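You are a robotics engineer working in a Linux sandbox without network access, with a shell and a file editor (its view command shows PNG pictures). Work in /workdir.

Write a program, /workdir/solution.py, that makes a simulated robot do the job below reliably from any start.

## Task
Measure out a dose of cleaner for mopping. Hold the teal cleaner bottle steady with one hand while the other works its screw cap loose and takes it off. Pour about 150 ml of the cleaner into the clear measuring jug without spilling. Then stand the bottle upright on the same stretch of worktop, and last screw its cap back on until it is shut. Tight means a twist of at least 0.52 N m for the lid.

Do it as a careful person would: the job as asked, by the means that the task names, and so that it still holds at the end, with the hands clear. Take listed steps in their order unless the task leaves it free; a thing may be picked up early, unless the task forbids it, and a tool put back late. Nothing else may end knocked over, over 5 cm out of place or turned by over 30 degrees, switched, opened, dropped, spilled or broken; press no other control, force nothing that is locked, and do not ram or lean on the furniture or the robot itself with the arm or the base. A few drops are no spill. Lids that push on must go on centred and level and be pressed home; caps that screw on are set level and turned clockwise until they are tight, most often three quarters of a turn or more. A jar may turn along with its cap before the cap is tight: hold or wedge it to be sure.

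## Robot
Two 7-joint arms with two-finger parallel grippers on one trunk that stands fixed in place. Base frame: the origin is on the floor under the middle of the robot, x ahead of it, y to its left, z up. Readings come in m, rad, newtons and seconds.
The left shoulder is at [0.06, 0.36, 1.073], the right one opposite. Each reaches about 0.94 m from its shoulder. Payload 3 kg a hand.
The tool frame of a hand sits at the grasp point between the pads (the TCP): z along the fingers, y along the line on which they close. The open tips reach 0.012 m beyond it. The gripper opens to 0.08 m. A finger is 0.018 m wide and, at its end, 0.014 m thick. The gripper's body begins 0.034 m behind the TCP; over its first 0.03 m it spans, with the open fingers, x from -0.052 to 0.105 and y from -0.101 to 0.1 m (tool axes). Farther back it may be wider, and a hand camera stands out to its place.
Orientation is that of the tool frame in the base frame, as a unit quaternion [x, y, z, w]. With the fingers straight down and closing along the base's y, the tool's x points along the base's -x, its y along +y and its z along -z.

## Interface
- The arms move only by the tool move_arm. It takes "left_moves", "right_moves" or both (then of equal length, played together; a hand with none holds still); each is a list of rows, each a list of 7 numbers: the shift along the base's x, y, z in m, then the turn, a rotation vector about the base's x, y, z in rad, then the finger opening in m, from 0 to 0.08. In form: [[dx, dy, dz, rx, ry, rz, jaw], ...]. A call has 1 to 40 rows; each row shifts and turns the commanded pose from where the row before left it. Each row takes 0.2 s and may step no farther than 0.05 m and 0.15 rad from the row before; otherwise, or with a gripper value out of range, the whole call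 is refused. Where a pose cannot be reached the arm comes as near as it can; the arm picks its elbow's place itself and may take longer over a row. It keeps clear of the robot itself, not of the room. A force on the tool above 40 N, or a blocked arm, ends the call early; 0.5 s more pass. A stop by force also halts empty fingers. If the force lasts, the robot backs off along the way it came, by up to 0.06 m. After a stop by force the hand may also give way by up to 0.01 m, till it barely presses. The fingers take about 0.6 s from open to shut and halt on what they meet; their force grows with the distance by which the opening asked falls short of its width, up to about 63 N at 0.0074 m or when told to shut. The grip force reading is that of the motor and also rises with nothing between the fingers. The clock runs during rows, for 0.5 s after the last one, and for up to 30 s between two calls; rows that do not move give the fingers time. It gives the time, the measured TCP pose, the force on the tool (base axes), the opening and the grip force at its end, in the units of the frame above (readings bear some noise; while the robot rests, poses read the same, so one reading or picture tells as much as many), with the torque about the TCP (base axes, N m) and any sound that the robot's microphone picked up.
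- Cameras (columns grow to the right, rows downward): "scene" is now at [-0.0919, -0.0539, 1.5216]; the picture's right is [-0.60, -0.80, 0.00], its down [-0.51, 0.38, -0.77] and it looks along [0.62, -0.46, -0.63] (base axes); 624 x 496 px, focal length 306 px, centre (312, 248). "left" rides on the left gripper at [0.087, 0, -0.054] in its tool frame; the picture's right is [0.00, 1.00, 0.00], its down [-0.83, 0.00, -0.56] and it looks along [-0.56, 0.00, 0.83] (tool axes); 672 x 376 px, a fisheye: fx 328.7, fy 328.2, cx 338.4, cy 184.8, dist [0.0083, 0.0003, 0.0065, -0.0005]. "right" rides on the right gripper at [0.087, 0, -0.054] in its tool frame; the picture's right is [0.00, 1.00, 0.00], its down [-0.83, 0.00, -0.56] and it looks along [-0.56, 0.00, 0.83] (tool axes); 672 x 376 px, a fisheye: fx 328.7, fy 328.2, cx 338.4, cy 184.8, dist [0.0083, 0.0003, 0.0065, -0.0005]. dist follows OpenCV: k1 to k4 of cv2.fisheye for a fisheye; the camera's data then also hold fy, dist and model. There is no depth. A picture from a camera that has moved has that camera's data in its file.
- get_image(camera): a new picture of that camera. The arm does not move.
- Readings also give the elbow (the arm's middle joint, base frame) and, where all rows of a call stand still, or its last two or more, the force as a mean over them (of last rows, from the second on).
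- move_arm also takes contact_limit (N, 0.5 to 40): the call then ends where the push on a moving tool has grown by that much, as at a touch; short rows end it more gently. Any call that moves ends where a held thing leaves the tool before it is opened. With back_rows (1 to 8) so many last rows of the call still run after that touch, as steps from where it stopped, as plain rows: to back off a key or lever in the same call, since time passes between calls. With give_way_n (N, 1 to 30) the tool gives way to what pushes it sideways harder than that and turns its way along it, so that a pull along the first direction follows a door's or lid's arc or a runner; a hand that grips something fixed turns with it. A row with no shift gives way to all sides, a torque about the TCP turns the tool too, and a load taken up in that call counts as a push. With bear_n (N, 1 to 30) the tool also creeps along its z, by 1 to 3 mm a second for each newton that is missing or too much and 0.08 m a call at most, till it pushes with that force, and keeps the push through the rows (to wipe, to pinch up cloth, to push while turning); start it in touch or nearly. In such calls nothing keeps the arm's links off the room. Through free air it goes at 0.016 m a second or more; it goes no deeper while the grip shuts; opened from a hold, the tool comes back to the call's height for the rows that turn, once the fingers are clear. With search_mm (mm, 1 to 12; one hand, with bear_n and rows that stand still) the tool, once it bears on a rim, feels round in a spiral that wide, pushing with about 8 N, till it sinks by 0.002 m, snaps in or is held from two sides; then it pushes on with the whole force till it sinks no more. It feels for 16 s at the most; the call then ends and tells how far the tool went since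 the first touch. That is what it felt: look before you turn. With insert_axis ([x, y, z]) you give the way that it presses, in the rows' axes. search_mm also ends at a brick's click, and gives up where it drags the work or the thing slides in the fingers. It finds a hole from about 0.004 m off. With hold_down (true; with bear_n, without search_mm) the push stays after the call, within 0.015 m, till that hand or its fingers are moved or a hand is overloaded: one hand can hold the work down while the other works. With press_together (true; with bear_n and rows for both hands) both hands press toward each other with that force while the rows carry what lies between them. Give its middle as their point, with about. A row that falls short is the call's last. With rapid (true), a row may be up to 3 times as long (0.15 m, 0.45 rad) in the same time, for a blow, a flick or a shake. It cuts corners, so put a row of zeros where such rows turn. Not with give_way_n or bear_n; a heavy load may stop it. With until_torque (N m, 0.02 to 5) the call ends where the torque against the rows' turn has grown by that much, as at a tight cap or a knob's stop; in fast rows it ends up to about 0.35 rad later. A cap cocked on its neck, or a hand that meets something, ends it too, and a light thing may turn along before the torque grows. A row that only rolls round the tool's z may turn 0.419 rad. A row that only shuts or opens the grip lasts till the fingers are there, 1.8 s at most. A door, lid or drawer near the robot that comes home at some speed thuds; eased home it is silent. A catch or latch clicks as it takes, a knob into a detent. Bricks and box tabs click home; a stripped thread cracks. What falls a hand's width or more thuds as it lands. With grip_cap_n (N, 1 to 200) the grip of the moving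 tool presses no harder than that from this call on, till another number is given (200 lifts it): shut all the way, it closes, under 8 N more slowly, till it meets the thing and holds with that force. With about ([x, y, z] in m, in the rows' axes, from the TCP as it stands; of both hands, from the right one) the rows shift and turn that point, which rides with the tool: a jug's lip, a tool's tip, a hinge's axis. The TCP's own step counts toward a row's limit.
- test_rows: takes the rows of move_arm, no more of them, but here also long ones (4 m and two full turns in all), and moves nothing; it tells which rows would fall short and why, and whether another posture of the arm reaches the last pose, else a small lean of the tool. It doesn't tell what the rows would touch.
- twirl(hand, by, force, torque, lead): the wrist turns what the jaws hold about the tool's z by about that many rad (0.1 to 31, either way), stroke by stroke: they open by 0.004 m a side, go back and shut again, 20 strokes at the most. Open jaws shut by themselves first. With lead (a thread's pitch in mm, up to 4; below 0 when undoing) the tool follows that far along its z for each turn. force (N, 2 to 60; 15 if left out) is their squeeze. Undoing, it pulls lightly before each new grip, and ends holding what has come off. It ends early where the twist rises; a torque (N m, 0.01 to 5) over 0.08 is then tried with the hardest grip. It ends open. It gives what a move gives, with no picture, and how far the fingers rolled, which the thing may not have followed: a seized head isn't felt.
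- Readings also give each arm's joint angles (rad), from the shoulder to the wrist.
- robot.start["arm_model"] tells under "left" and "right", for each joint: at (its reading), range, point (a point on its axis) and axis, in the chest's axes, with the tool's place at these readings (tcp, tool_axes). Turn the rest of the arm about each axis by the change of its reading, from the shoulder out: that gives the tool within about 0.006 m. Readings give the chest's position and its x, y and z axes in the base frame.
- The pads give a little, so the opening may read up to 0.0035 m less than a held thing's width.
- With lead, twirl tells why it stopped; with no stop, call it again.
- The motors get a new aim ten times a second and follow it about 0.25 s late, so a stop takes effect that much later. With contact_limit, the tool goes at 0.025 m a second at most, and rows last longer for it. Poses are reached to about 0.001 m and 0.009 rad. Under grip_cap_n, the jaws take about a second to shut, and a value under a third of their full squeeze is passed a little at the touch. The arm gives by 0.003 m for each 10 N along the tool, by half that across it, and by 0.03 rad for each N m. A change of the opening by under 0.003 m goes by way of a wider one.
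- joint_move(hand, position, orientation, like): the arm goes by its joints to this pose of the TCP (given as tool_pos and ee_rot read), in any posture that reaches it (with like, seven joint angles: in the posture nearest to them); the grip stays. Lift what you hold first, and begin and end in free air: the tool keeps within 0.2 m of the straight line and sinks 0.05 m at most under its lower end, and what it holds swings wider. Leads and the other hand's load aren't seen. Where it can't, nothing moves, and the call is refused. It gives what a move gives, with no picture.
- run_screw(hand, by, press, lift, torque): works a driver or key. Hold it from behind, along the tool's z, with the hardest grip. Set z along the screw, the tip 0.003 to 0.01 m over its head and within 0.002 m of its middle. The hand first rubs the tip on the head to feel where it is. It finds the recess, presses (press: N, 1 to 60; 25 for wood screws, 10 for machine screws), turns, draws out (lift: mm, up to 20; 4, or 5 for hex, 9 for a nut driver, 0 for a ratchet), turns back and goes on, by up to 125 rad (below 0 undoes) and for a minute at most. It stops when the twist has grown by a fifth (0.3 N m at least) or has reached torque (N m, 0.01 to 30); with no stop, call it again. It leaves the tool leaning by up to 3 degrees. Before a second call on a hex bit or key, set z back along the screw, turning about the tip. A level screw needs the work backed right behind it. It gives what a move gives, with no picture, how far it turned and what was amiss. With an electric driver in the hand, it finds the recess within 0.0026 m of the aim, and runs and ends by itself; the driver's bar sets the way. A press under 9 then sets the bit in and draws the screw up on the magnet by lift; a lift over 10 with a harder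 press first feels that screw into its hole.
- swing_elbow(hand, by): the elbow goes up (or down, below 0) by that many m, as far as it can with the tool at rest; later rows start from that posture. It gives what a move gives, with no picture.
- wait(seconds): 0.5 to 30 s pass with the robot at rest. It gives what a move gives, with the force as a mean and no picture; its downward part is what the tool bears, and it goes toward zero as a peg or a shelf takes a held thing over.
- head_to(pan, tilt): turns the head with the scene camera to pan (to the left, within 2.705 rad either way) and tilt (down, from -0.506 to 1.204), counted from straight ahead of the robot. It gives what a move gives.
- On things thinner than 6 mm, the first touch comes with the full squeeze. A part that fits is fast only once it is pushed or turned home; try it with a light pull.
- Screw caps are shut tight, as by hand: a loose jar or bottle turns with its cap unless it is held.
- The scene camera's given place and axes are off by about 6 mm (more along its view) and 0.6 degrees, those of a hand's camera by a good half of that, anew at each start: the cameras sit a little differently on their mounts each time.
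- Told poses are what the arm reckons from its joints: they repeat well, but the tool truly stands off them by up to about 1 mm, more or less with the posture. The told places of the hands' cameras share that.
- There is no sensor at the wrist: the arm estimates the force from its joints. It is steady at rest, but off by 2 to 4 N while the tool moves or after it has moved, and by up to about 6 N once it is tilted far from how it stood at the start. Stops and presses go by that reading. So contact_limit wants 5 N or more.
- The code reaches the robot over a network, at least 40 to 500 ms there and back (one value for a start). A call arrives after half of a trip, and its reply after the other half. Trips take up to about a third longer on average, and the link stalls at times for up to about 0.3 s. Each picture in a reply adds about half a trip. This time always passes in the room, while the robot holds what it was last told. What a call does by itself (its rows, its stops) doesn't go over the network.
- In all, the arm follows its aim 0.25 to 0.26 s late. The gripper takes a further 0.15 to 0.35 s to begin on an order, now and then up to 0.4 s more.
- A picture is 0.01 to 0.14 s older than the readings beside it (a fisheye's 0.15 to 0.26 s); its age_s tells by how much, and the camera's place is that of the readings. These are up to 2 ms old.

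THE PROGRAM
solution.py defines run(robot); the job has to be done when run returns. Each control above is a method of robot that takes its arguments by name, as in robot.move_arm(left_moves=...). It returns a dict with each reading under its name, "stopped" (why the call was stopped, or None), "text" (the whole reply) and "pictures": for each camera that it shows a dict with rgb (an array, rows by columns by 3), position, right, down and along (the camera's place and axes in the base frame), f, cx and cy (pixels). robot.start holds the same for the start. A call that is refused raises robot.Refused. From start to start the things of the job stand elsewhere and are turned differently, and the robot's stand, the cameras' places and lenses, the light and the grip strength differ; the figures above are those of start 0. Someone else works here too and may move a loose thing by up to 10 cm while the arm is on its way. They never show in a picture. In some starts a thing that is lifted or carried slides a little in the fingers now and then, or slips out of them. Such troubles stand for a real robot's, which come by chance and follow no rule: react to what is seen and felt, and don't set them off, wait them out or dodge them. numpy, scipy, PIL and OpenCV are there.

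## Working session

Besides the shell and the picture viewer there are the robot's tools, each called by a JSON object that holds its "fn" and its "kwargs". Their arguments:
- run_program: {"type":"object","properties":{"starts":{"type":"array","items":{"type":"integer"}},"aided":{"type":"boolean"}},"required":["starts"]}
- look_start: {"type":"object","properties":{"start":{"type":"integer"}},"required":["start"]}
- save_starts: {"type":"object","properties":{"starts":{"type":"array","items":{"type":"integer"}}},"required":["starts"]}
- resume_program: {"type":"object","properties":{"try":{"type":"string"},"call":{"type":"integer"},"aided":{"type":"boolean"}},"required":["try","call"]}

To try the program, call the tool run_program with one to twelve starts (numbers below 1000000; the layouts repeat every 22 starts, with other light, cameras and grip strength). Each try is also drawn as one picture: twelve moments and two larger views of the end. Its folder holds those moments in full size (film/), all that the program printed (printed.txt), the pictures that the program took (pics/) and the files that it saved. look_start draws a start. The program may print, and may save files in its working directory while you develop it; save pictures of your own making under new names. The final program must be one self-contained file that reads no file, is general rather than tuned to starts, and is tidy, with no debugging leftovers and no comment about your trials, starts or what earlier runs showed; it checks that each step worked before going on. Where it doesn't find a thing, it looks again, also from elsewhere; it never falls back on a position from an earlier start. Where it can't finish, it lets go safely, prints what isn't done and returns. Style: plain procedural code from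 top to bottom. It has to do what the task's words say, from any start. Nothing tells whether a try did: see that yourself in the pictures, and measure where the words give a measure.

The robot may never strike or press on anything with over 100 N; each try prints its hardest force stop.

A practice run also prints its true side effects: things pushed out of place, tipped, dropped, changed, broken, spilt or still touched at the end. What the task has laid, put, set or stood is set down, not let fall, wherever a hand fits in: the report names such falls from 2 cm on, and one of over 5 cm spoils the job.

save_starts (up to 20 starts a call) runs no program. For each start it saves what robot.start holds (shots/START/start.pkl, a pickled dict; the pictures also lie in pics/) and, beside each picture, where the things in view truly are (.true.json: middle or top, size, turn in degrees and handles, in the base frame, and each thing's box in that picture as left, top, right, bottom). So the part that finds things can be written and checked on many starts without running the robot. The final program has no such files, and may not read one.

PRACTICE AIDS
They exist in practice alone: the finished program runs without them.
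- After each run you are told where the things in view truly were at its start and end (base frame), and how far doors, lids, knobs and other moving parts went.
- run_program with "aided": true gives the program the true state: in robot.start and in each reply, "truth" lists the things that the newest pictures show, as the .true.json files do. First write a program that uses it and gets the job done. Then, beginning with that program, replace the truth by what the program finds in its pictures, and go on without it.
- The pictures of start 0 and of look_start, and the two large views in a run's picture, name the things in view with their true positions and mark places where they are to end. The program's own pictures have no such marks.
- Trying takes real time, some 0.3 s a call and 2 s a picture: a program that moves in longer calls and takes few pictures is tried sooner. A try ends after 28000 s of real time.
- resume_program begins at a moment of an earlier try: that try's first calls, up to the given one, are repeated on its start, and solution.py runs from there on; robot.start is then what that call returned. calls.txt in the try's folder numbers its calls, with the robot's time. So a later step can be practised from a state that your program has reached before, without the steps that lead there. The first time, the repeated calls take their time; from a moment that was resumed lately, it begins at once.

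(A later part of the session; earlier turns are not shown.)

{"fn": "run_program", "kwargs": {"starts": [99,105,106,108,109,110,111,112,113,114,120,126], "aided": true}}

```text
start 99: the program ran to its end; ended at 308 s after 106 calls; force stops 0; side effects: none; picture: runs/024_start99/film.png
truly, at the start (base frame, m): cleaner bottle middle [0.701, 0.341, 1.034], turned -177.0 degrees; measuring jug middle [0.66, -0.181, 0.982], turned 36.0 degrees; left tea point worktop top [0.838, 0.072, 0.91], turned -90.0 degrees; lid middle [0.701, 0.341, 1.149], turned -177.0 degrees
truly, at the end (base frame, m): cleaner bottle middle [0.608, 0.056, 1.034], turned -171.0 degrees; measuring jug middle [0.66, -0.181, 0.982], turned 36.0 degrees; left tea point worktop top [0.838, 0.072, 0.91], turned -90.0 degrees; lid middle [0.608, 0.056, 1.149], turned -163.0 degrees; kettle switch middle [0.821, 0.135, 0.948], turned to 0.0 degrees (shut 0.0, open 14.0); kettle lid middle [0.919, 0.187, 1.125], turned to -0.0 degrees (shut 0.0, open 82.0); kettle middle [0.918, 0.159, 1.024], turned -90.0 degrees; kitchen roll middle [0.938, -0.148, 1.025], turned 180.0 degrees
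truly, parts that move: kettle lid turns from 0 (shut) to 82 (open) degrees: -0 at the start, -0 to -0 on the way, -0 at the end; kettle switch turns from 0 (shut) to 14 (open) degrees: 0 at the start, 0 to 0 on the way, 0 at the end
ml [0, 0, 0, 4, 17, 49, 98, 135, 146] |

start 105: the program ran to its end; ended at 320 s after 118 calls; force stops 0; side effects: none; picture: runs/024_start105/film.png
truly, at the start (base frame, m): cleaner bottle middle [0.692, 0.159, 1.034], turned 142.0 degrees; measuring jug middle [0.86, -0.229, 0.982], turned 9.0 degrees; left tea point worktop top [0.838, 0.072, 0.91], turned -90.0 degrees; lid middle [0.692, 0.159, 1.149], turned 142.0 degrees
truly, at the end (base frame, m): cleaner bottle middle [0.698, -0.093, 1.034], turned -147.0 degrees; measuring jug middle [0.86, -0.229, 0.982], turned 9.0 degrees; left tea point worktop top [0.838, 0.072, 0.91], turned -90.0 degrees; lid middle [0.698, -0.093, 1.149], turned -118.0 degrees; kettle switch middle [0.821, 0.135, 0.948], turned to 0.0 degrees (shut 0.0, open 14.0); kitchen roll middle [1.008, -0.021, 1.025], turned 180.0 degrees; kettle lid middle [0.919, 0.187, 1.125], turned to -0.0 degrees (shut 0.0, open 82.0); kettle middle [0.918, 0.159, 1.024], turned -90.0 degrees; kettle base middle [0.918, 0.19, 0.921], turned -90.0 degrees
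truly, parts that move: kettle lid turns from 0 (shut) to 82 (open) degrees: -0 at the start, -0 to -0 on the way, -0 at the end; kettle switch turns from 0 (shut) to 14 (open) degrees: 0 at the start, 0 to 0 on the way, 0 at the end; tap spout turns from 0 (shut) to 60 (open) degrees: 0 at the start, 0 to 0 on the way, 0 at the end
ml [0, 0, 0, 5, 39, 45, 90, 131, 141, 150] |

start 106: the program ran to its end; ended at 283 s after 108 calls; force stops 0; side effects: floor cleaner/cap is still touched; picture: runs/024_start106/film.png
truly, at the start (base frame, m): cleaner bottle middle [0.576, 0.399, 1.034], turned 5.0 degrees; measuring jug middle [0.756, -0.146, 0.982], turned -46.0 degrees; left tea point worktop top [0.838, 0.122, 0.91], turned -90.0 degrees; lid middle [0.576, 0.399, 1.149], turned 5.0 degrees
truly, at the end (base frame, m): cleaner bottle middle [0.616, 0.031, 1.036], turned 24.0 degrees; measuring jug middle [0.756, -0.146, 0.982], turned -46.0 degrees; left tea point worktop top [0.838, 0.122, 0.91], turned -90.0 degrees; lid middle [0.614, 0.024, 1.151], turned 105.0 degrees; kettle switch middle [0.821, 0.185, 0.948], turned to 0.0 degrees (shut 0.0, open 14.0); kettle lid middle [0.919, 0.237, 1.125], turned to -0.0 degrees (shut 0.0, open 82.0); kettle middle [0.918, 0.209, 1.024], turned -90.0 degrees; kitchen roll middle [1.008, 0.006, 1.025], turned 180.0 degrees; kettle base middle [0.918, 0.24, 0.921], turned -90.0 degrees
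truly, parts that move: kettle lid turns from 0 (shut) to 82 (open) degrees: -0 at the start, -0 to -0 on the way, -0 at the end; kettle switch turns from 0 (shut) to 14 (open) degrees: 0 at the start, 0 to 0 on the way, 0 at the end
ml [0, 0, 0, 4, 20, 49, 87, 134, 146] |

start 108: the program ran to its end; ended at 169 s after 67 calls; force stops 0; side effects: none; picture: runs/024_start108/film.png
truly, at the start (base frame, m): cleaner bottle middle [0.634, 0.245, 1.034], turned 41.0 degrees; measuring jug middle [0.812, -0.106, 0.982], turned 13.0 degrees; left tea point worktop top [0.838, 0.072, 0.91], turned -90.0 degrees; lid middle [0.634, 0.245, 1.149], turned 41.0 degrees
truly, at the end (base frame, m): cleaner bottle middle [0.607, 0.029, 1.034], turned 49.0 degrees; measuring jug middle [0.812, -0.106, 0.982], turned 13.0 degrees; left tea point worktop top [0.838, 0.072, 0.91], turned -90.0 degrees; kettle switch middle [0.821, 0.135, 0.948], turned to 0.0 degrees (shut 0.0, open 14.0); kettle lid middle [0.919, 0.187, 1.125], turned to -0.0 degrees (shut 0.0, open 82.0); kettle middle [0.918, 0.159, 1.024], turned -90.0 degrees
truly, parts that move: kettle lid turns from 0 (shut) to 82 (open) degrees: -0 at the start, -0 to -0 on the way, -0 at the end; kettle switch turns from 0 (shut) to 14 (open) degrees: 0 at the start, 0 to 0 on the way, 0 at the end
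ml [] | Could not measure out: the right arm was stopped on its way. Could not screw cap on: the cap does not come off. Not done: the dose is not measured out. Not done: the cap is not on tight.

start 109: the program ran to its end; ended at 283 s after 113 calls; force stops 0; side effects: none; picture: runs/024_start109/film.png
truly, at the start (base frame, m): cleaner bottle middle [0.681, 0.34, 1.034], turned -170.0 degrees; measuring jug middle [0.614, -0.147, 0.982], turned -34.0 degrees; left tea point worktop top [0.838, 0.122, 0.91], turned -90.0 degrees; lid middle [0.681, 0.34, 1.149], turned -170.0 degrees; kettle lid middle [0.919, 0.237, 1.125], turned to -0.0 degrees (shut 0.0, open 82.0)
truly, at the end (base frame, m): cleaner bottle middle [0.613, 0.086, 1.034], turned 179.0 degrees; measuring jug middle [0.614, -0.147, 0.982], turned -34.0 degrees; left tea point worktop top [0.838, 0.122, 0.91], turned -90.0 degrees; lid middle [0.613, 0.086, 1.149], turned -107.0 degrees; kettle switch middle [0.821, 0.185, 0.948], turned to 0.0 degrees (shut 0.0, open 14.0); kettle lid middle [0.919, 0.237, 1.125], turned to -0.0 degrees (shut 0.0, open 82.0); kitchen roll middle [0.863, -0.098, 1.025], turned 180.0 degrees; kettle middle [0.918, 0.209, 1.024], turned -90.0 degrees
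truly, parts that move: kettle lid turns from 0 (shut) to 82 (open) degrees: -0 at the start, -0 to -0 on the way, -0 at the end; kettle switch turns from 0 (shut) to 14 (open) degrees: 0 at the start, 0 to 0 on the way, 0 at the end
ml [0, 0, 0, 3, 17, 52, 94, 129, 146] |

start 110: the program ran to its end; ended at 306 s after 107 calls; force stops 0; side effects: none; picture: runs/024_start110/film.png
truly, at the start (base frame, m): cleaner bottle middle [0.555, -0.268, 1.034], turned -58.0 degrees; measuring jug middle [0.499, -0.516, 0.982], turned 47.0 degrees; left tea point worktop top [0.644, -0.541, 0.91], turned -135.0 degrees; lid middle [0.555, -0.268, 1.149], turned -58.0 degrees
truly, at the end (base frame, m): cleaner bottle middle [0.539, -0.324, 1.034], turned -17.0 degrees; measuring jug middle [0.499, -0.516, 0.982], turned 47.0 degrees; left tea point worktop top [0.644, -0.541, 0.91], turned -135.0 degrees; lid middle [0.539, -0.324, 1.149], turned 70.0 degrees; kettle switch middle [0.676, -0.485, 0.948], turned to 0.0 degrees (shut 0.0, open 14.0); kettle lid middle [0.782, -0.517, 1.125], turned to -0.0 degrees (shut 0.0, open 82.0); kettle middle [0.762, -0.537, 1.024], turned -135.0 degrees; kettle base middle [0.784, -0.514, 0.921], turned -135.0 degrees
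truly, parts that move: kettle lid turns from 0 (shut) to 82 (open) degrees: -0 at the start, -0 to -0 on the way, -0 at the end; kettle switch turns from 0 (shut) to 14 (open) degrees: 0 at the start, 0 to 0 on the way, 0 at the end
ml [0, 0, 0, 5, 18, 42, 92, 134, 148] |

start 111: the program ran to its end; ended at 288 s after 111 calls; force stops 0; side effects: none; picture: runs/024_start111/film.png
truly, at the start (base frame, m): cleaner bottle middle [0.597, 0.348, 1.034], turned -119.0 degrees; measuring jug middle [0.592, -0.081, 0.982], turned 106.0 degrees; left tea point worktop top [0.838, 0.172, 0.91], turned -90.0 degrees; lid middle [0.597, 0.348, 1.149], turned -119.0 degrees
truly, at the end (base frame, m): cleaner bottle middle [0.614, 0.133, 1.034], turned 159.0 degrees; measuring jug middle [0.592, -0.081, 0.982], turned 106.0 degrees; left tea point worktop top [0.838, 0.172, 0.91], turned -90.0 degrees; lid middle [0.614, 0.133, 1.149], turned -140.0 degrees; kettle switch middle [0.822, 0.235, 0.948], turned to 0.0 degrees (shut 0.0, open 14.0); kettle lid middle [0.919, 0.287, 1.125], turned to -0.0 degrees (shut 0.0, open 82.0); kettle middle [0.918, 0.259, 1.024], turned -90.0 degrees; kettle base middle [0.918, 0.29, 0.921], turned -90.0 degrees
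truly, parts that move: kettle lid turns from 0 (shut) to 82 (open) degrees: -0 at the start, -0 to -0 on the way, -0 at the end; kettle switch turns from 0 (shut) to 14 (open) degrees: 0 at the start, 0 to 0 on the way, 0 at the end
ml [0, 0, 0, 5, 17, 46, 86, 130, 149] |

start 112: the program ran to its end; ended at 322 s after 122 calls; force stops 0; side effects: none; picture: runs/024_start112/film.png
truly, at the start (base frame, m): cleaner bottle middle [0.609, 0.297, 1.034], turned 68.0 degrees; measuring jug middle [0.678, -0.018, 0.982], turned -173.0 degrees; left tea point worktop top [0.838, 0.172, 0.91], turned -90.0 degrees; lid middle [0.609, 0.297, 1.149], turned 68.0 degrees
truly, at the end (base frame, m): cleaner bottle middle [0.709, 0.226, 1.034], turned -11.0 degrees; measuring jug middle [0.678, -0.018, 0.982], turned -173.0 degrees; left tea point worktop top [0.838, 0.172, 0.91], turned -90.0 degrees; lid middle [0.709, 0.226, 1.149], turned 42.0 degrees; kettle switch middle [0.821, 0.235, 0.948], turned to 0.0 degrees (shut 0.0, open 14.0); kettle lid middle [0.919, 0.287, 1.125], turned to -0.0 degrees (shut 0.0, open 82.0); kettle middle [0.918, 0.259, 1.024], turned -90.0 degrees; kettle base middle [0.918, 0.29, 0.921], turned -90.0 degrees
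truly, parts that move: kettle lid turns from 0 (shut) to 82 (open) degrees: -0 at the start, -0 to -0 on the way, -0 at the end; kettle switch turns from 0 (shut) to 14 (open) degrees: 0 at the start, 0 to 0 on the way, 0 at the end
ml [0, 0, 0, 4, 20, 45, 102, 142, 147] |

start 113: the program ran to its end; ended at 271 s after 108 calls; force stops 0; side effects: none; picture: runs/024_start113/film.png
truly, at the start (base frame, m): cleaner bottle middle [0.677, 0.274, 1.034], turned -63.0 degrees; measuring jug middle [0.805, -0.14, 0.982], turned 169.0 degrees; left tea point worktop top [0.888, 0.072, 0.91], turned -90.0 degrees; lid middle [0.677, 0.274, 1.149], turned -63.0 degrees
truly, at the end (base frame, m): cleaner bottle middle [0.66, -0.025, 1.034], turned -141.0 degrees; measuring jug middle [0.805, -0.14, 0.982], turned 169.0 degrees; left tea point worktop top [0.888, 0.072, 0.91], turned -90.0 degrees; lid middle [0.66, -0.025, 1.149], turned -107.0 degrees; kettle switch middle [0.871, 0.135, 0.948], turned to 0.0 degrees (shut 0.0, open 14.0); kettle lid middle [0.969, 0.187, 1.125], turned to -0.0 degrees (shut 0.0, open 82.0); kitchen roll middle [0.978, -0.148, 1.025], turned 180.0 degrees; kettle middle [0.968, 0.159, 1.024], turned -90.0 degrees
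truly, parts that move: kettle lid turns from 0 (shut) to 82 (open) degrees: -0 at the start, -0 to -0 on the way, -0 at the end; kettle switch turns from 0 (shut) to 14 (open) degrees: 0 at the start, 0 to 0 on the way, 0 at the end
ml [0, 0, 0, 4, 20, 51, 94, 125, 146] |

start 114: the program ran to its end; ended at 479 s after 196 calls; force stops 0; side effects: none; picture: runs/024_start114/film.png
truly, at the start (base frame, m): cleaner bottle middle [0.698, 0.168, 1.034], turned 95.0 degrees; measuring jug middle [0.701, -0.156, 0.982], turned 175.0 degrees; left tea point worktop top [0.888, 0.122, 0.91], turned -90.0 degrees; lid middle [0.698, 0.168, 1.149], turned 95.0 degrees
truly, at the end (base frame, m): cleaner bottle middle [0.725, 0.141, 1.034], turned -175.0 degrees; measuring jug middle [0.701, -0.156, 0.982], turned 175.0 degrees; left tea point worktop top [0.888, 0.122, 0.91], turned -90.0 degrees; lid middle [0.725, 0.141, 1.15], turned -22.0 degrees; kettle switch middle [0.871, 0.185, 0.948], turned to 0.0 degrees (shut 0.0, open 14.0); kettle lid middle [0.969, 0.237, 1.125], turned to -0.0 degrees (shut 0.0, open 82.0); kettle middle [0.968, 0.209, 1.024], turned -90.0 degrees; kettle base middle [0.968, 0.24, 0.921], turned -90.0 degrees; kitchen roll middle [0.949, -0.098, 1.025], turned 180.0 degrees
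truly, parts that move: kettle lid turns from 0 (shut) to 82 (open) degrees: -0 at the start, -0 to -0 on the way, -0 at the end; kettle switch turns from 0 (shut) to 14 (open) degrees: 0 at the start, 0 to 0 on the way, 0 at the end
ml [0, 0, 0, 5, 17, 47, 107, 140, 149] |

start 120: the program ran to its end; ended at 260 s after 103 calls; force stops 0; side effects: none; picture: runs/024_start120/film.png
truly, at the start (base frame, m): cleaner bottle middle [0.841, 0.405, 1.034], turned 42.0 degrees; measuring jug middle [0.722, -0.108, 0.982], turned -150.0 degrees; left tea point worktop top [0.888, 0.072, 0.91], turned -90.0 degrees
truly, at the end (base frame, m): cleaner bottle middle [0.703, 0.128, 1.034], turned -11.0 degrees; measuring jug middle [0.722, -0.108, 0.982], turned -150.0 degrees; left tea point worktop top [0.888, 0.072, 0.91], turned -90.0 degrees; lid middle [0.703, 0.128, 1.149], turned 165.0 degrees; kettle switch middle [0.871, 0.135, 0.948], turned to 0.0 degrees (shut 0.0, open 14.0); kettle lid middle [0.969, 0.187, 1.125], turned to -0.0 degrees (shut 0.0, open 82.0); kettle middle [0.968, 0.159, 1.024], turned -90.0 degrees; kettle base middle [0.968, 0.19, 0.921], turned -90.0 degrees; kitchen roll middle [1.058, -0.028, 1.025], turned 180.0 degrees
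truly, parts that move: kettle lid turns from 0 (shut) to 82 (open) degrees: -0 at the start, -0 to -0 on the way, -0 at the end; kettle switch turns from 0 (shut) to 14 (open) degrees: 0 at the start, 0 to 0 on the way, 0 at the end
ml [0, 0, 0, 5, 17, 42, 101, 146] |

start 126: the program ran to its end; ended at 310 s after 113 calls; force stops 0; side effects: none; picture: runs/024_start126/film.png
truly, at the start (base frame, m): cleaner bottle middle [0.629, -0.018, 1.034], turned -135.0 degrees; measuring jug middle [0.885, -0.165, 0.982], turned -154.0 degrees; left tea point worktop top [0.838, 0.123, 0.91], turned -90.0 degrees; lid middle [0.629, -0.018, 1.149], turned -135.0 degrees; kettle lid middle [0.919, 0.237, 1.125], turned to -0.0 degrees (shut 0.0, open 82.0)
truly, at the end (base frame, m): cleaner bottle middle [0.693, -0.067, 1.034], turned -138.0 degrees; measuring jug middle [0.885, -0.165, 0.982], turned -154.0 degrees; left tea point worktop top [0.838, 0.123, 0.91], turned -90.0 degrees; lid middle [0.693, -0.067, 1.149], turned 17.0 degrees; kettle lid middle [0.919, 0.237, 1.125], turned to -0.0 degrees (shut 0.0, open 82.0); kettle switch middle [0.821, 0.185, 0.948], turned to 0.0 degrees (shut 0.0, open 14.0); kitchen roll middle [1.067, -0.098, 1.025], turned -180.0 degrees; kettle middle [0.918, 0.209, 1.024], turned -90.0 degrees
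truly, parts that move: kettle lid turns from 0 (shut) to 82 (open) degrees: -0 at the start, -0 to -0 on the way, -0 at the end; kettle switch turns from 0 (shut) to 14 (open) degrees: 0 at the start, 0 to 0 on the way, 0 at the end; tap spout turns from 0 (shut) to 60 (open) degrees: 0 at the start, 0 to 0 on the way, 0 at the end
ml [0, 0, 0, 5, 21, 55, 101, 140, 147] |
```

```bash
cd /workdir; python3 dev/slide.py 024; sed -n '/done take_cap_off/,$p' runs/024_start108/trace.txt | cut -c1-330; echo; tail -22 runs/024_start106/trace.txt | cut -c1-300
```

```text
024_start105
  #100 travel<screw_cap_on lid slid [-0.5 -1.6 -2. ] tilt 88
  #111 set_jaw<screw_cap_on lid slid [0.3 1.5 2.4] tilt 0
  #115 set_jaw<let_go cleaner bottle moved [ 5.  6. -2.] tilt 0 near 0.03
024_start106
  #66 splash<pour<measure_out cleaner bottle slid [-1.6 -0.7  2.1] tilt 55
024_start108
  #44 travel<prepare_pour<measu thud stopped (right hand): the held thing left the tool; the commanded pose
024_start109
024_start110
024_start111
024_start112
024_start113
  #54 splash<pour<measure_out cleaner bottle slid [-1.6  0.1  4.5] tilt 55
  #78 splash<pour<measure_out cleaner bottle slid [-2.9  0.3  6.8] tilt 55
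  #81 carry<stand_bottle<measur cleaner bottle slid [-3.2  0.5  4.4] tilt 8
024_start114
  #8 fetch<take_hold lid slid [-0.7  0.5 10.5] tilt 0
  #48 carry<carry_to_jug<measur cleaner bottle slid [-2.2 -0.7  6.8] tilt 55
  #50 carry<stand_bottle<measur cleaner bottle slid [-2. -0.  3.] tilt 5
  #81 splash<pour<measure_out cleaner bottle slid [-0.6  0.   3.4] tilt 55
  #84 carry<stand_bottle<measur cleaner bottle slid [-4.4  0.2  5.2] tilt 4
  #115 splash<pour<measure_out cleaner bottle slid [0.4 0.1 2.9] tilt 55
  #121 splash<pour<measure_out cleaner bottle slid [-1.9  0.7  4.7] tilt 55
  #158 carry<carry_to_jug<measur cleaner bottle slid [-0.9 -0.2  3.4] tilt 2
024_start120
024_start126
  #110 set_jaw<let_go cleaner bottle moved [ 5.  2. -1.] tilt 0 near 0.03
024_start99
  #103 set_jaw<let_go cleaner bottle moved [ 4.  1. -1.] tilt 0 near 0.03
=== done take_cap_off at call 37
    {'cost': 1.24, 'holder': 'left', 'capper': 'right', 'spot': [0.61, 0.03, 0.91], 'azimuth': 0.83, 'heading': -0.7, 'roll': 1.0}
#38 jm right travel<prepare_pour<measure_out posture off 0.01  |l [ 0.614 -0.035  1.263] y-4 t12
#39 jm right travel<prepare_pour<measure_out posture off 0.03  |l [ 0.611 -0.095  1.33 ] y-50 t24
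#40 jm right travel<prepare_pour<measure_out posture off 0.05  |l [ 0.614 -0.116  1.267] y-95 t35
#41 jm right travel<prepare_pour<measure_out posture off 0.07  |l [ 0.614 -0.14   1.216] y-138 t49
#42 jm right travel<prepare_pour<measure_out posture off 0.00  |l [ 0.615 -0.168  1.175] y-165 t63
#43 jm right travel<prepare_pour<measure_out posture off 0.01  |l [ 0.63  -0.203  1.119] y179 t83
#44 joint_move travel<prepare_pour<measure_out t130.9 r [0.6454, -0.2575, 1.0624] F [-0.9, 0.5, -0.6] Tz -0.1 g 0.0242 ('stopped', 'stopped (right hand): the held thing left the tool; the commanded pose is now the measured one') ('heard', 'thud')  |l [ 0.563 -0.491  0.922] y-127 t179
Could not measure out: the right arm was stopped on its way.
=== done stand_bottle at call 44
#45 jm right travel<screw_cap_on posture off 0.01  |l [ 0.564 -0.492  0.922] y-132 t180
#52 move_arm screw_cap_on t144.2 r [0.6057, 0.0278, 1.2068] F [-0.8, -0.8, -0.4] Tz 0.19 g 0.0008 
#53 pic right screw_cap_on 
    neck [0.605  0.0292 0.9083]
#54 move_arm screw_cap_on t145.4 r [0.606, 0.0285, 1.1727] F [-1.7, -0.3, -0.3] Tz 0.12 g 0.0008 
#55 move_arm screw_cap_on t148.7 r [0.606, 0.0284, 1.1703] F [-0.4, -0.6, 1.1] Tz 0.19 g 0.0006 ('stopped', "stopped in row 14 (right hand): the force on the tool changed by as much as was asked; the commanded pose now lies on the row's li") 
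#56 move_arm set_jaw<screw_cap_on t149.5 r [0.6059, 0.0284, 1.1703] F [-0.7, -0.9, 0.5] Tz 0.15 g 0.0008 
#57 twirl screw_cap_on t151.5 r [0.6058, 0.0284, 1.1703] F [-1.0, -0.9, 0.5] Tz 0.17 g 0.0008 ('stopped', 'the jaws are shut, and hold nothing') ('fingers rolled', '0.0') ('strokes', '0') 
#58 move_arm set_jaw<unscrew<screw_cap_on t152.3 r [0.6058, 0.0284, 1.1703] F [-1.0, -1.1, 0.6] Tz 0.17 g 0.0008 
#59 twirl unscrew<screw_cap_on t154.3 r [0.6058, 0.0284, 1.1703] F [-1.4, -1.2, 0.3] Tz 0.19 g 0.0008 ('stopped', 'the jaws are shut, and hold nothing') ('fingers rolled', '0.0') ('strokes', '0') 
#60 twirl unscrew<screw_cap_on t156.4 r [0.6058, 0.0284, 1.1703] F [-1.6, -0.8, 0.7] Tz 0.13 g 0.0008 ('stopped', 'the jaws are shut, and hold nothing') ('fingers rolled', '0.0') ('strokes', '0') 
#61 twirl unscrew<screw_cap_on t158.4 r [0.6058, 0.0284, 1.1703] F [-1.6, -0.7, 0.6] Tz 0.12 g 0.0008 ('stopped', 'the jaws are shut, and hold nothing') ('fingers rolled', '0.0') ('strokes', '0') 
Could not screw cap on: the cap does not come off.
#62 move_arm set_jaw<let_go t160.0 r [0.6058, 0.0284, 1.1702] F [-1.2, -0.5, 0.7] Tz 0.1 g 0.0798 
#63 move_arm shift<let_go t163.5 r [0.6055, 0.028, 1.2397] F [-0.7, -0.3, -1.5] Tz 0.09 g 0.0798 
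#64 move_arm set_jaw<let_go t164.8 l [0.5941, 0.0144, 1.0126] F [3.1, -0.1, 1.8] Tz -0.46 g 0.08 
#65 move_arm shift<let_go t169.2 l [0.534, -0.0516, 1.0125] F [1.6, 1.2, 1.8] Tz -0.66 g 0.08 
#66 pic right check_bottle<let_go 
#67 pic left check_bottle<let_go 
    bottle [0.6072 0.0312 0.9083] 52.7679 0.0029
=== done let_go at call 67
The jug holds about 0 ml of cleaner.
Not done: the dose is not measured out.
Not done: the cap is not on tight.

=== done measure_out at call 93
=== done stand_bottle at call 93
#94 jm right travel<screw_cap_on posture off 0.01  |l [ 0.612 -0.098  1.238] y-70 t18
#95 jm right travel<screw_cap_on posture off 0.03  |l [ 0.586 -0.006  1.294] y-21 t11
#96 jm right travel<screw_cap_on posture off 0.02  |c [0.616 0.038 1.034] y29 t0 |l [0.612 0.036 1.202] y21 t1
#97 move_arm screw_cap_on t240.2 r [0.6111, 0.0362, 1.2061] F [3.6, -1.2, -2.2] Tz 0.03 g 0.0389  |c [0.616 0.037 1.034] y29 t0 |l [0.611 0.036 1.203] y21 t0
#98 pic right screw_cap_on 
    neck [0.6173 0.0375 0.9095]
#99 move_arm screw_cap_on t241.5 r [0.6159, 0.0367, 1.1726] F [3.4, 0.4, -1.7] Tz 0.14 g 0.0389  |l [0.616 0.037 1.169] y21 t0
#100 move_arm screw_cap_on t245.9 r [0.6155, 0.0371, 1.1556] F [4.2, 0.7, 1.4] Tz 0.19 g 0.0389  |l [0.616 0.037 1.153] y21 t0
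#101 move_arm set_jaw<screw_cap_on t247.2 r [0.6153, 0.0369, 1.1557] F [4.5, 2.0, 2.2] Tz -0.06 g 0.0385 
#102 twirl screw_cap_on t274.7 r [0.6152, 0.0401, 1.1533] F [4.0, 5.8, -2.3] Tz 0.08 g 0.0587 ('stopped', 'the twist at the wrist rose to the torque asked for') ('fingers rolled', '4.451') ('strokes', '4')  |c [0.617 0.034 1.035] y24 t2 |l [0.615 0.03  1.151] y105 t2
=== done screw_cap_on at call 102
#103 move_arm set_jaw<let_go t276.3 r [0.6131, 0.0448, 1.1536] F [2.2, 9.3, -3.4] Tz -0.07 g 0.0792  |c [0.616 0.031 1.036] y24 t3 |l [0.613 0.025 1.151] y105 t4
#104 move_arm shift<let_go t277.4 r [0.6139, 0.0448, 1.1537] F [3.3, 1.9, -2.7] Tz -0.03 g 0.0799 ('stopped', "stopped in row 1 (right hand): the force on the tool changed by as much as was asked; the commanded pose now lies on the row's lin")  |c [0.616 0.032 1.036] y24 t4 |l [0.614 0.024 1.151] y1
#105 move_arm set_jaw<let_go t278.6 l [0.5995, 0.0233, 1.0147] F [0.2, -1.7, 3.1] Tz 0.13 g 0.0794  |c [0.616 0.031 1.036] y24 t4
#106 move_arm shift<let_go t283.0 l [0.5181, -0.0161, 1.0141] F [0.7, -2.0, 1.4] Tz 0.36 g 0.0794  |c [0.616 0.031 1.036] y24 t3 |l [0.614 0.024 1.151] y105 t3
#107 pic right check_bottle<let_go 
#108 pic left check_bottle<let_go 
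    bottle [0.6167 0.0259 0.9095] 17.5328 0.0116
=== done let_go at call 108
The jug holds about 146 ml of cleaner.
```

```bash
cd /workdir && grep -v "jug \|pic \|slid \| jm .*off 0.0[0-9] *$" runs/024_start114/trace.txt | cut -c1-250 | head -150; cat /tmp/t14.txt | awk '{n++} /NONE/{print; k++} END{print n,k}'
```

```text
    survey [0.699  0.1685 0.909 ] 1.6672 [0.586  0.4948 0.909 ] -0.003 [ 0.7211 -0.1556  0.909 ] 0.7048 0.375 0.5565 0.3664
=== done survey at call 0
    {'cost': 3.22, 'holder': 'right', 'capper': 'left', 'spot': [0.7, 0.13, 0.91], 'azimuth': -0.35, 'heading': -1.92, 'roll': 1.0}
#1 jm left travel<fetch<take_hold posture off 0.05  |c [0.698 0.168 1.034] y95 t0 |l [0.698 0.168 1.149] y95 t0 |m [ 0.719 -0.158  0.982] y175 t0
    bottle [0.6997 0.1683 0.909 ] 93.6968 0.0007
#4 move_arm fetch<take_hold t17.8 l [0.6994, 0.1684, 1.1947] F [0.7, 1.7, 1.2] Tz 0.02 g 0.08 
#5 move_arm fetch<take_hold t20.7 l [0.6993, 0.1683, 1.1504] F [-0.7, -0.7, 2.7] Tz -0.06 g 0.08 
#6 move_arm set_jaw<grip<fetch<take_hold t24.7 l [0.6992, 0.1679, 1.1504] F [-0.8, -0.6, 2.6] Tz 0.05 g 0.0391 
#7 move_arm shift<fetch<take_hold t26.4 l [0.7002, 0.1685, 1.1585] F [-0.2, 3.0, -9.5] Tz 0.06 g 0.0391  |c [0.699 0.168 1.042] y95 t0 |l [0.699 0.169 1.158] y95 t0
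#8 move_arm fetch<take_hold t30.1 l [0.7044, 0.1342, 1.1619] F [-1.6, 0.5, 3.2] Tz 0.06 g 0.0386  |c [0.704 0.133 1.034] y152 t0 |l [0.704 0.134 1.15 ] y152 t0
#9 move_arm shift<set_down<fetch t32.5 l [0.7039, 0.1337, 1.1618] F [0.5, 0.7, -5.2] Tz 0.07 g 0.0384 ('stopped', "stopped in row 8 (left hand): the force on the tool changed by as much as was asked; the commanded pose now lies on the row's line")  |
#10 move_arm set_jaw<fetch<take_hold t34.9 l [0.7043, 0.1337, 1.162] F [1.0, 0.5, -1.4] Tz 0.1 g 0.08  |l [0.703 0.133 1.149] y152 t0
#11 move_arm shift<fetch<take_hold t36.5 l [0.7041, 0.1337, 1.206] F [2.3, 2.3, -1.2] Tz -0.01 g 0.08 
    bottle [0.7033 0.1331 0.909 ] 151.4792 0.0009
    bottle [0.7044 0.1335 0.909 ] 152.9842 0.0011
#23 move_arm grip_body<take_hold t56.1 r [0.626, 0.1727, 1.0155] F [0.5, -0.3, 0.3] Tz -0.06 g 0.08 
#24 move_arm grip_body<take_hold t59.9 r [0.6887, 0.1418, 1.013] F [0.9, 2.3, 0.6] Tz -0.45 g 0.08 
#25 move_arm set_jaw<grip<grip_body<take_hold t62.1 r [0.6885, 0.1416, 1.0131] F [0.9, 2.3, 0.6] Tz -0.41 g 0.0598 
=== done take_hold at call 26
#27 move_arm take_cap_off t65.2 l [0.7043, 0.1334, 1.1953] F [0.8, 1.3, 1.3] Tz 0.04 g 0.08 
#29 move_arm take_cap_off t69.0 l [0.7044, 0.1335, 1.1946] F [0.3, 0.9, -0.8] Tz 0.06 g 0.08 
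    top [0.7037 0.1332 0.9084]
#31 move_arm take_cap_off t71.8 l [0.7032, 0.1332, 1.1947] F [1.8, -0.4, 0.8] Tz 0.09 g 0.08 
#32 move_arm take_cap_off t74.6 l [0.7041, 0.1333, 1.1491] F [1.4, 1.9, 0.1] Tz 0.09 g 0.08 
#33 move_arm set_jaw<unscrew<take_cap_off t75.6 l [0.7041, 0.1334, 1.1491] F [1.2, 1.8, 0.0] Tz 0.01 g 0.08 
#34 twirl unscrew<take_cap_off t132.6 l [0.7029, 0.1347, 1.1625] F [0.8, 1.4, 1.4] Tz 0.08 g 0.0389 ('stopped', 'it has come off its thread and is still held') ('fingers rolled', '-12.043') ('strokes', '5')  |c [0.703 0.134 1.034] y154 t0 |l [0.703 0
#35 move_arm set_jaw<grip<unscrew<take_cap_off t134.1 l [0.7029, 0.1347, 1.1624] F [0.6, 1.2, 1.4] Tz 0.13 g 0.0386 
#36 move_arm shift<unscrew<take_cap_off t136.9 l [0.7027, 0.1346, 1.2071] F [1.5, 0.0, 0.5] Tz -0.06 g 0.0386  |l [0.703 0.134 1.204] y-118 t0
    neck [0.7036 0.1338 0.909 ]
=== done take_cap_off at call 37
    {'cost': 3.11, 'holder': 'right', 'capper': 'left', 'spot': [0.7, 0.13, 0.91], 'azimuth': -0.47, 'heading': -1.92, 'roll': 1.0}
#38 jm left travel<prepare_pour<measure_out posture off 0.04  |l [ 0.647 -0.048  1.218] y-171 t13
#39 jm left travel<prepare_pour<measure_out posture off 0.01  |c [0.704 0.134 1.034] y154 t0 |l [ 0.542 -0.206  1.24 ] y140 t26
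#41 test every row is in reach
#42 move_arm carry<carry_to_jug<measure_out t145.6 r [0.7222, 0.1024, 1.0339] F [0.3, -0.7, -10.2] Tz -0.25 g 0.0598  |c [0.738 0.094 1.055] y156 t1
#45 move_arm carry<carry_to_jug<measure_out t149.1 r [0.776, 0.0442, 1.0334] F [1.2, 2.3, -8.8] Tz -0.31 g 0.0598  |c [0.792 0.037 1.055] y160 t1
#48 move_arm carry<carry_to_jug<measure_out t155.7 r [0.7623, 0.0145, 1.1118] F [-0.1, 0.7, -10.1] Tz -0.45 g 0.0589  |c [ 0.78  -0.009  1.122] y161 t55
#50 move_arm carry<stand_bottle<measure_out t161.9 r [0.7751, 0.0441, 1.0372] F [-0.3, 2.3, -8.9] Tz -0.29 g 0.0582  |c [0.801 0.034 1.054] y160 t5
#52 move_arm carry<stand_bottle<measure_out t165.9 r [0.6877, 0.1418, 1.04] F [2.1, 2.6, -7.1] Tz -0.38 g 0.0582  |c [0.712 0.129 1.057] y153 t4
#54 move_arm shift<set_down<stand_bottle t172.0 r [0.6873, 0.1422, 1.0188] F [1.8, 1.3, -3.9] Tz -0.21 g 0.0582 ('stopped', "stopped in row 23 (right hand): the force on the tool changed by as much as was asked; the commanded pose now lies on the row
#55 move_arm set_jaw<stand_bottle<measure_out t173.7 r [0.6874, 0.1422, 1.0191] F [1.2, 1.3, -0.9] Tz -0.36 g 0.08  |c [0.706 0.132 1.034] y152 t0
#56 wait stand_bottle<measure_out t175.5 
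#57 move_arm shift<stand_bottle<measure_out t177.3 r [0.6254, 0.1727, 1.0181] F [1.0, 0.6, -0.3] Tz -0.37 g 0.08 
    bottle [0.7095 0.1345 0.909 ] 161.8361 0.006
#59 move_arm grip_body<stand_bottle t179.3 r [0.6255, 0.1625, 1.013] F [2.1, 1.4, 0.0] Tz -0.47 g 0.08 
#60 move_arm grip_body<stand_bottle t183.1 r [0.6923, 0.1401, 1.0136] F [-0.2, 2.0, 0.5] Tz -0.35 g 0.08 
#61 move_arm set_jaw<grip<grip_body t185.3 r [0.6921, 0.1394, 1.0147] F [0.4, 0.8, 3.5] Tz -0.52 g 0.0621  |c [0.706 0.133 1.034] y152 t0
    {'cost': 3.12, 'holder': 'right', 'capper': 'left', 'spot': [0.71, 0.13, 0.91], 'azimuth': -0.32, 'heading': -1.92, 'roll': 1.0}
#65 test every row is in reach
#66 move_arm carry<carry_to_jug<measure_out t191.2 r [0.7256, 0.1021, 1.0325] F [1.1, 1.0, -9.6] Tz -0.25 g 0.0598  |c [0.743 0.095 1.052] y157 t0
#69 move_arm carry<carry_to_jug<measure_out t194.6 r [0.7752, 0.0441, 1.0345] F [1.4, 1.5, -9.4] Tz -0.27 g 0.0598  |c [0.793 0.037 1.054] y156 t0
#72 move_arm carry<carry_to_jug<measure_out t201.4 r [0.7619, 0.0152, 1.1114] F [1.8, 2.0, -9.5] Tz -0.52 g 0.0598  |c [ 0.774 -0.007  1.122] y158 t55
#75 move_arm splash<pour<measure_out t209.2 r [0.7616, 0.0148, 1.1124] F [1.1, -0.3, -7.6] Tz -0.11 g 0.0598  |c [ 0.774 -0.007  1.123] y158 t56
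    POUR 70 0.0
#78 move_arm splash<pour<measure_out t217.2 r [0.762, 0.0157, 1.112] F [-0.2, -0.4, -8.5] Tz -0.09 g 0.0598  |c [ 0.774 -0.006  1.123] y158 t55
    POUR 72.5 0.0
#81 move_arm splash<pour<measure_out t225.2 r [0.7609, 0.0148, 1.1111] F [1.6, 1.3, -8.8] Tz -0.43 g 0.0591  |c [ 0.776 -0.008  1.121] y160 t55
    POUR 75.0 0.0
#84 move_arm carry<stand_bottle<measure_out t232.1 r [0.7758, 0.0444, 1.0345] F [0.2, 1.2, -9.7] Tz -0.23 g 0.0582  |c [0.801 0.034 1.049] y159 t4
#86 move_arm carry<stand_bottle<measure_out t236.0 r [0.6924, 0.14, 1.04] F [1.7, 1.4, -9.5] Tz -0.33 g 0.0582  |c [0.718 0.13  1.055] y161 t4
#88 move_arm shift<set_down<stand_bottle t241.6 r [0.6919, 0.1398, 1.0205] F [1.4, 2.4, -2.4] Tz -0.23 g 0.0582 ('stopped', "stopped in row 20 (right hand): the force on the tool changed by as much as was asked; the commanded pose now lies on the row
#89 move_arm set_jaw<stand_bottle<measure_out t243.4 r [0.692, 0.1398, 1.0207] F [0.8, 2.1, 0.9] Tz -0.44 g 0.08  |c [0.712 0.132 1.034] y161 t0
#90 wait stand_bottle<measure_out t245.3 
#91 move_arm shift<stand_bottle<measure_out t247.1 r [0.6254, 0.1618, 1.0203] F [1.5, 1.0, -0.4] Tz -0.37 g 0.08 
    bottle [0.7152 0.1351 0.909 ] 169.8125 0.0063
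#93 move_arm grip_body<stand_bottle t249.1 r [0.6287, 0.1509, 1.0141] F [0.3, 1.7, 0.7] Tz -0.39 g 0.08 
#94 move_arm grip_body<stand_bottle t253.0 r [0.6978, 0.1388, 1.0131] F [-1.0, 1.0, 0.7] Tz -0.28 g 0.08  |c [0.712 0.132 1.034] y160 t0
#95 move_arm set_jaw<grip<grip_body t254.9 r [0.6978, 0.1383, 1.0134] F [0.6, -0.3, 0.2] Tz -0.46 g 0.0621  |c [0.713 0.134 1.034] y161 t0
    {'cost': 3.11, 'holder': 'right', 'capper': 'left', 'spot': [0.72, 0.14, 0.91], 'azimuth': -0.18, 'heading': -1.92, 'roll': 1.0}
#99 test every row is in reach
#100 move_arm carry<carry_to_jug<measure_out t260.7 r [0.7282, 0.1007, 1.0336] F [3.0, 1.2, -8.7] Tz -0.3 g 0.0621  |c [0.743 0.096 1.054] y157 t1
#103 move_arm carry<carry_to_jug<measure_out t264.1 r [0.7751, 0.0443, 1.0357] F [1.2, 2.3, -10.7] Tz -0.53 g 0.0621  |c [0.789 0.038 1.057] y151 t0
#106 move_arm carry<carry_to_jug<measure_out t270.7 r [0.7676, 0.0133, 1.1134] F [2.1, 2.3, -9.9] Tz -0.47 g 0.0605  |c [ 0.778 -0.009  1.125] y157 t55
#109 move_arm splash<pour<measure_out t278.5 r [0.7645, 0.0139, 1.1131] F [0.7, 0.9, -8.5] Tz -0.34 g 0.0596  |c [ 0.777 -0.009  1.124] y160 t55
    POUR 77.5 4.6627
#112 move_arm splash<pour<measure_out t286.5 r [0.7619, 0.0154, 1.1123] F [1.9, 1.4, -9.5] Tz -0.29 g 0.0596  |c [ 0.774 -0.008  1.124] y159 t55
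    POUR 80.0 17.3928
#115 move_arm splash<pour<measure_out t294.5 r [0.7619, 0.0146, 1.1133] F [0.1, 3.1, -10.1] Tz -0.48 g 0.0593  |c [ 0.775 -0.009  1.125] y159 t55
    POUR 82.5 47.2104
#118 move_arm splash<pour<measure_out t302.6 r [0.762, 0.015, 1.1136] F [1.4, 1.5, -8.5] Tz -0.49 g 0.0593  |c [ 0.775 -0.008  1.125] y159 t55
    POUR 83.9472 106.8332
#121 move_arm splash<pour<measure_out t310.6 r [0.7621, 0.0151, 1.1129] F [1.8, -0.4, -8.2] Tz -0.17 g 0.0587  |c [ 0.78  -0.009  1.123] y161 t55
    POUR 83.9576 140.18
#124 move_arm carry<stand_bottle<measure_out t317.5 r [0.7752, 0.0444, 1.0371] F [2.3, 0.4, -6.2] Tz -0.08 g 0.0587  |c [0.798 0.035 1.056] y159 t3
#126 move_arm carry<stand_bottle<measure_out t321.4 r [0.6974, 0.1389, 1.0356] F [1.0, 0.1, -6.3] Tz -0.18 g 0.0587  |c [0.722 0.133 1.054] y168 t3
#128 move_arm shift<set_down<stand_bottle t327.3 r [0.6964, 0.1382, 1.0157] F [1.1, 2.4, -2.5] Tz -0.36 g 0.0587 ('stopped', "stopped in row 22 (right hand): the force on the tool changed by as much as was asked; the commanded pose now lies on the ro
#129 move_arm set_jaw<stand_bottle<measure_out t329.1 r [0.6965, 0.1382, 1.0159] F [1.6, 2.8, 1.0] Tz -0.32 g 0.0796  |c [0.718 0.133 1.034] y168 t0
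#130 wait stand_bottle<measure_out t330.9 
#131 move_arm shift<stand_bottle<measure_out t332.8 r [0.628, 0.1503, 1.0145] F [1.5, 2.0, -0.3] Tz -0.41 g 0.0796 
    bottle [0.7218 0.1366 0.909 ] 178.2859 0.0078
#133 move_arm grip_body<stand_bottle t334.8 r [0.6334, 0.1399, 1.0138] F [2.1, 3.4, 0.0] Tz -0.6 g 0.0796 
#134 move_arm grip_body<stand_bottle t338.7 r [0.7041, 0.1372, 1.0134] F [0.3, 1.5, 0.1] Tz -0.35 g 0.0796  |c [0.719 0.133 1.034] y168 t0
#135 move_arm set_jaw<grip<grip_body t340.9 r [0.7042, 0.1367, 1.0137] F [-0.4, 1.2, 0.7] Tz -0.37 g 0.0623  |c [0.719 0.134 1.034] y168 t0
    {'cost': 3.1, 'holder': 'right', 'capper': 'left', 'spot': [0.72, 0.14, 0.91], 'azimuth': -0.03, 'heading': -1.92, 'roll': 1.0}
#139 test every row is in reach
#140 move_arm carry<carry_to_jug<measure_out t347.1 r [0.7329, 0.0994, 1.0363] F [2.5, 2.8, 4.3] Tz -0.51 g 0.0603  |c [0.749 0.096 1.034] y170 t0
#142 move_arm carry<stand_bottle<measure_out t348.8 r [0.7329, 0.0994, 1.0363] F [2.2, 2.4, 4.1] Tz -0.46 g 0.0603 
#144 move_arm carry<stand_bottle<measure_out t351.6 r [0.7034, 0.138, 1.0547] F [1.0, -0.7, -6.8] Tz -0.3 g 0.0603  |c [0.719 0.137 1.052] y178 t1
#146 move_arm shift<set_down<stand_bottle t357.0 r [0.7031, 0.1386, 1.0364] F [1.3, 2.3, -1.9] Tz -0.35 g 0.0603 ('stopped', "stopped in row 20 (right hand): the force on the tool changed by as much as was asked; the commanded pose now lies on the ro
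#147 move_arm set_jaw<stand_bottle<measure_out t358.7 r [0.7032, 0.1384, 1.0367] F [1.2, 2.4, 1.1] Tz -0.56 g 0.08  |c [0.719 0.138 1.034] y178 t0
#148 wait stand_bottle<measure_out t360.5 
#149 move_arm shift<stand_bottle<measure_out t362.4 r [0.6327, 0.14, 1.0365] F [2.6, 0.8, 1.1] Tz -0.48 g 0.08 
    bottle [0.7212 0.1392 0.909 ] 179.6586 0.0013
#151 move_arm grip_body<stand_bottle t364.4 r [0.6334, 0.1401, 1.0139] F [1.0, 0.1, 1.7] Tz -0.18 g 0.08 
#152 move_arm grip_body<stand_bottle t368.2 r [0.703, 0.1392, 1.0136] F [1.6, 1.1, 1.5] Tz -0.46 g 0.08 
#153 move_arm set_jaw<grip<grip_body t370.2 r [0.7029, 0.1393, 1.0138] F [1.4, -0.8, 0.0] Tz -0.23 g 0.06 
    {'cost': 3.11, 'holder': 'right', 'capper': 'left', 'spot': [0.72, 0.14, 0.91], 'azimuth': -0.0, 'heading': -1.92, 'roll': 1.0}
#157 test every row is in reach
#158 move_arm carry<carry_to_jug<measure_out t376.1 r [0.7318, 0.1007, 1.0337] F [0.0, 2.9, -6.5] Tz -0.54 g 0.0596  |c [0.751 0.097 1.053] y172 t2
#161 move_arm carry<carry_to_jug<measure_out t379.7 r [0.7754, 0.0446, 1.0362] F [1.3, 1.3, -6.3] Tz -0.32 g 0.0596  |c [0.793 0.037 1.055] y159 t2
#164 move_arm carry<carry_to_jug<measure_out t386.3 r [0.7584, 0.0165, 1.1139] F [2.7, 3.2, -7.3] Tz -0.68 g 0.0596  |c [ 0.771 -0.006  1.125] y161 t55
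#167 move_arm splash<pour<measure_out t394.2 r [0.7593, 0.0164, 1.113] F [0.6, -0.3, -7.2] Tz -0.16 g 0.0596  |c [ 0.772 -0.006  1.124] y161 t55
    POUR 82.4264 148.543
#170 move_arm carry<stand_bottle<measure_out t401.3 r [0.775, 0.0436, 1.0358] F [1.4, 0.1, -6.5] Tz -0.12 g 0.0596  |c [0.793 0.036 1.055] y159 t1
#172 move_arm carry<stand_bottle<measure_out t405.3 r [0.7033, 0.139, 1.036] F [1.9, 0.7, -7.4] Tz -0.34 g 0.0596  |c [0.723 0.138 1.055] y179 t2
#174 move_arm shift<set_down<stand_bottle t411.4 r [0.7032, 0.1395, 1.0154] F [1.9, 1.7, -2.8] Tz -0.49 g 0.0596 ('stopped', "stopped in row 23 (right hand): the force on the tool changed by as much as was asked; the commanded pose now lies on the ro
#175 move_arm set_jaw<stand_bottle<measure_out t412.8 r [0.7033, 0.1395, 1.0155] F [2.4, 1.1, 0.5] Tz -0.4 g 0.0796  |c [0.721 0.138 1.034] y179 t0
#176 wait stand_bottle<measure_out t414.6 
#177 move_arm shift<stand_bottle<measure_out t416.4 r [0.6337, 0.1396, 1.0143] F [1.7, 0.4, 1.0] Tz -0.09 g 0.0796 
    bottle [0.7238 0.1423 0.909 ] 8.8222 0.0039
#179 move_arm grip_body<stand_bottle t418.3 r [0.6362, 0.1288, 1.0139] F [2.2, 1.6, 1.4] Tz -0.33 g 0.0796 
#180 move_arm grip_body<stand_bottle t422.2 r [0.7062, 0.1396, 1.0136] F [-0.1, 0.9, 1.6] Tz -0.32 g 0.0796 
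#181 move_arm set_jaw<grip<grip_body t424.1 r [0.7064, 0.1393, 1.0139] F [0.8, 0.7, 1.3] Tz -0.34 g 0.0623  |c [0.722 0.14  1.034] y179 t0
=== done measure_out at call 182
=== done stand_bottle at call 182
#183 jm left travel<screw_cap_on posture off 0.02  |l [ 0.648 -0.047  1.217] y-171 t13
#184 jm left travel<screw_cap_on posture off 0.01  |l [0.703 0.135 1.204] y-118 t0
#185 move_arm screw_cap_on t430.2 l [0.703, 0.135, 1.2073] F [1.5, 1.0, -0.9] Tz 0.17 g 0.0384 
    neck [0.7216 0.1394 0.909 ]
#187 move_arm screw_cap_on t432.1 l [0.721, 0.1406, 1.1739] F [0.1, -0.2, -0.7] Tz 0.08 g 0.0384  |l [0.721 0.14  1.17 ] y-118 t0
#188 move_arm screw_cap_on t436.7 l [0.721, 0.1403, 1.1559] F [1.8, 0.7, 2.3] Tz 0.16 g 0.0384  |c [0.721 0.14  1.034] y179 t0 |l [0.721 0.14  1.153] y-118 t0
#189 move_arm set_jaw<screw_cap_on t438.2 l [0.7209, 0.1402, 1.156] F [1.8, 0.5, 2.3] Tz 0.03 g 0.0382 
#190 twirl screw_cap_on t466.0 l [0.7222, 0.1395, 1.1532] F [1.8, 1.1, -0.4] Tz 0.07 g 0.0589 ('stopped', 'the twist at the wrist rose to the torque asked for') ('fingers rolled', '4.538') ('strokes', '4')  |c [0.725 0.141 1.034] y-175 t0 |l [0.725 0
=== done screw_cap_on at call 190
#191 move_arm set_jaw<let_go t467.6 l [0.7222, 0.1395, 1.1533] F [1.8, 0.9, 0.1] Tz 0.09 g 0.0798 
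#192 move_arm shift<let_go t471.5 l [0.7221, 0.1394, 1.2232] F [1.3, 0.8, -0.9] Tz -0.02 g 0.0798  |l [0.725 0.142 1.15 ] y-22 t0
#193 move_arm set_jaw<let_go t472.9 r [0.7064, 0.1396, 1.014] F [0.7, 0.9, 1.2] Tz -0.27 g 0.0798  |l [0.725 0.141 1.15 ] y-22 t0
#194 move_arm shift<let_go t477.6 r [0.6171, 0.126, 1.0136] F [2.5, 1.7, 0.5] Tz -0.39 g 0.0798 
    bottle [0.7264 0.141  0.909 ] 2.0725 0.005
=== done let_go at call 196
stand 12 [ 0.3  -0.53] jug [0.61 0.13] bottle [0.15 0.13]: left 1.6 fetch 0.3 held 1.4 moved [0.55 0.08] NONE 12s
stand 16 [ 0.5  -0.53] jug [0.62 0.12] bottle [0.34 0.16]: left 1.8 fetch 0.1 held 1.3 moved [0.58 0.09] NONE 14s
stand 11 [ 0.45 -0.53] jug [0.56 0.25] bottle [0.24 0.09]: left 1.4 fetch 0.1 held 1.2 moved [0.54 0.21] NONE 5s
stand 0 [ 0.45 -0.53] jug [0.57 0.13] bottle [0.18 0.15]: left 2.0 fetch 0.1 held 1.7 moved [0.66 0.16] NONE 5s
stand 19 [ 0.5  -0.53] jug [0.55 0.25] bottle [0.29 0.06]: left 1.4 fetch 0.1 held 1.2 moved [0.58 0.19] NONE 5s
stand 21 [ 0.5  -0.53] jug [0.57 0.14] bottle [0.33 0.08]: left 2.5 fetch 0.1 held 1.4 moved [0.54 0.09] NONE 12s
stand 0 [ 0.45 -0.53] jug [0.55 0.17] bottle [0.17 0.04]: left 1.7 fetch 0.1 held 1.3 moved [0.48 0.17] NONE 6s
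stand 21 [ 0.5  -0.53] jug [0.6  0.09] bottle [0.32 0.15]: left 2.4 fetch 0.1 held 1.8 moved [0.56 0.12] NONE 12s
stand 6 [ 0.45 -0.58] jug [0.67 0.11] bottle [0.15 0.04]: left 1.8 fetch 0.2 held 1.3 moved [0.65 0.06] NONE 11s
stand 12 [ 0.3  -0.53] jug [0.59 0.2 ] bottle [0.31 0.04]: left 1.3 fetch 0.0 held 1.2 moved [0.6  0.14] NONE 6s
stand 17 [ 0.45 -0.53] jug [0.62 0.17] bottle [0.17 0.18]: left 1.6 fetch 0.0 held 1.3 moved [0.57 0.15] NONE 14s
stand 8 [ 0.45 -0.53] jug [0.55 0.08] bottle [0.08 0.2 ]: left 2.7 fetch 0.1 held NONE 8s
stand 21 [ 0.5  -0.53] jug [0.58 0.24] bottle [0.36 0.12]: left 1.4 fetch 0.1 held 1.2 moved [0.55 0.19] NONE 5s
stand 3 [ 0.45 -0.58] jug [0.66 0.1 ] bottle [0.07 0.11]: left 1.8 fetch 0.3 held 1.3 moved [0.62 0.06] NONE 9s
stand 10 [ 0.45 -0.58] jug [0.66 0.12] bottle [0.17 0.12]: left 1.8 fetch 0.3 held 1.3 moved [0.61 0.09] NONE 11s
stand 0 [ 0.45 -0.53] jug [0.63 0.24] bottle [0.49 0.06]:  NONE
stand 13 [ 0.5  -0.53] jug [0.66 0.34] bottle [0.43 0.04]: left 1.8 fetch 0.1 held 1.6 moved [0.62 0.3 ] NONE 4s
stand 8 [ 0.45 -0.53] jug [0.69 0.12] bottle [0.39 0.12]: left 1.7 fetch 0.1 held 1.4 moved [0.6 0.1] NONE 16s
stand 12 [ 0.3  -0.53] jug [0.56 0.15] bottle [0.14 0.15]: left 1.5 fetch 0.4 held 1.2 moved [0.53 0.09] NONE 12s
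stand 0 [ 0.45 -0.53] jug [0.61 0.25] bottle [0.32 0.06]:  NONE
stand 20 [ 0.45 -0.53] jug [0.67 0.24] bottle [0.13 0.08]: left 1.6 fetch 0.1 held 1.3 moved [0.7  0.17] NONE 9s
stand 6 [ 0.45 -0.58] jug [0.68 0.29] bottle [0.26 0.15]: left 1.8 fetch 0.2 held 1.5 moved [0.68 0.34] NONE 4s
stand 12 [ 0.3  -0.53] jug [0.67 0.38] bottle [0.14 0.07]:  NONE
stand 8 [ 0.45 -0.53] jug [0.54 0.27] bottle [0.35 0.18]: left 1.4 fetch 0.2 held 1.2 moved [0.59 0.21] NONE 4s
106 24
```

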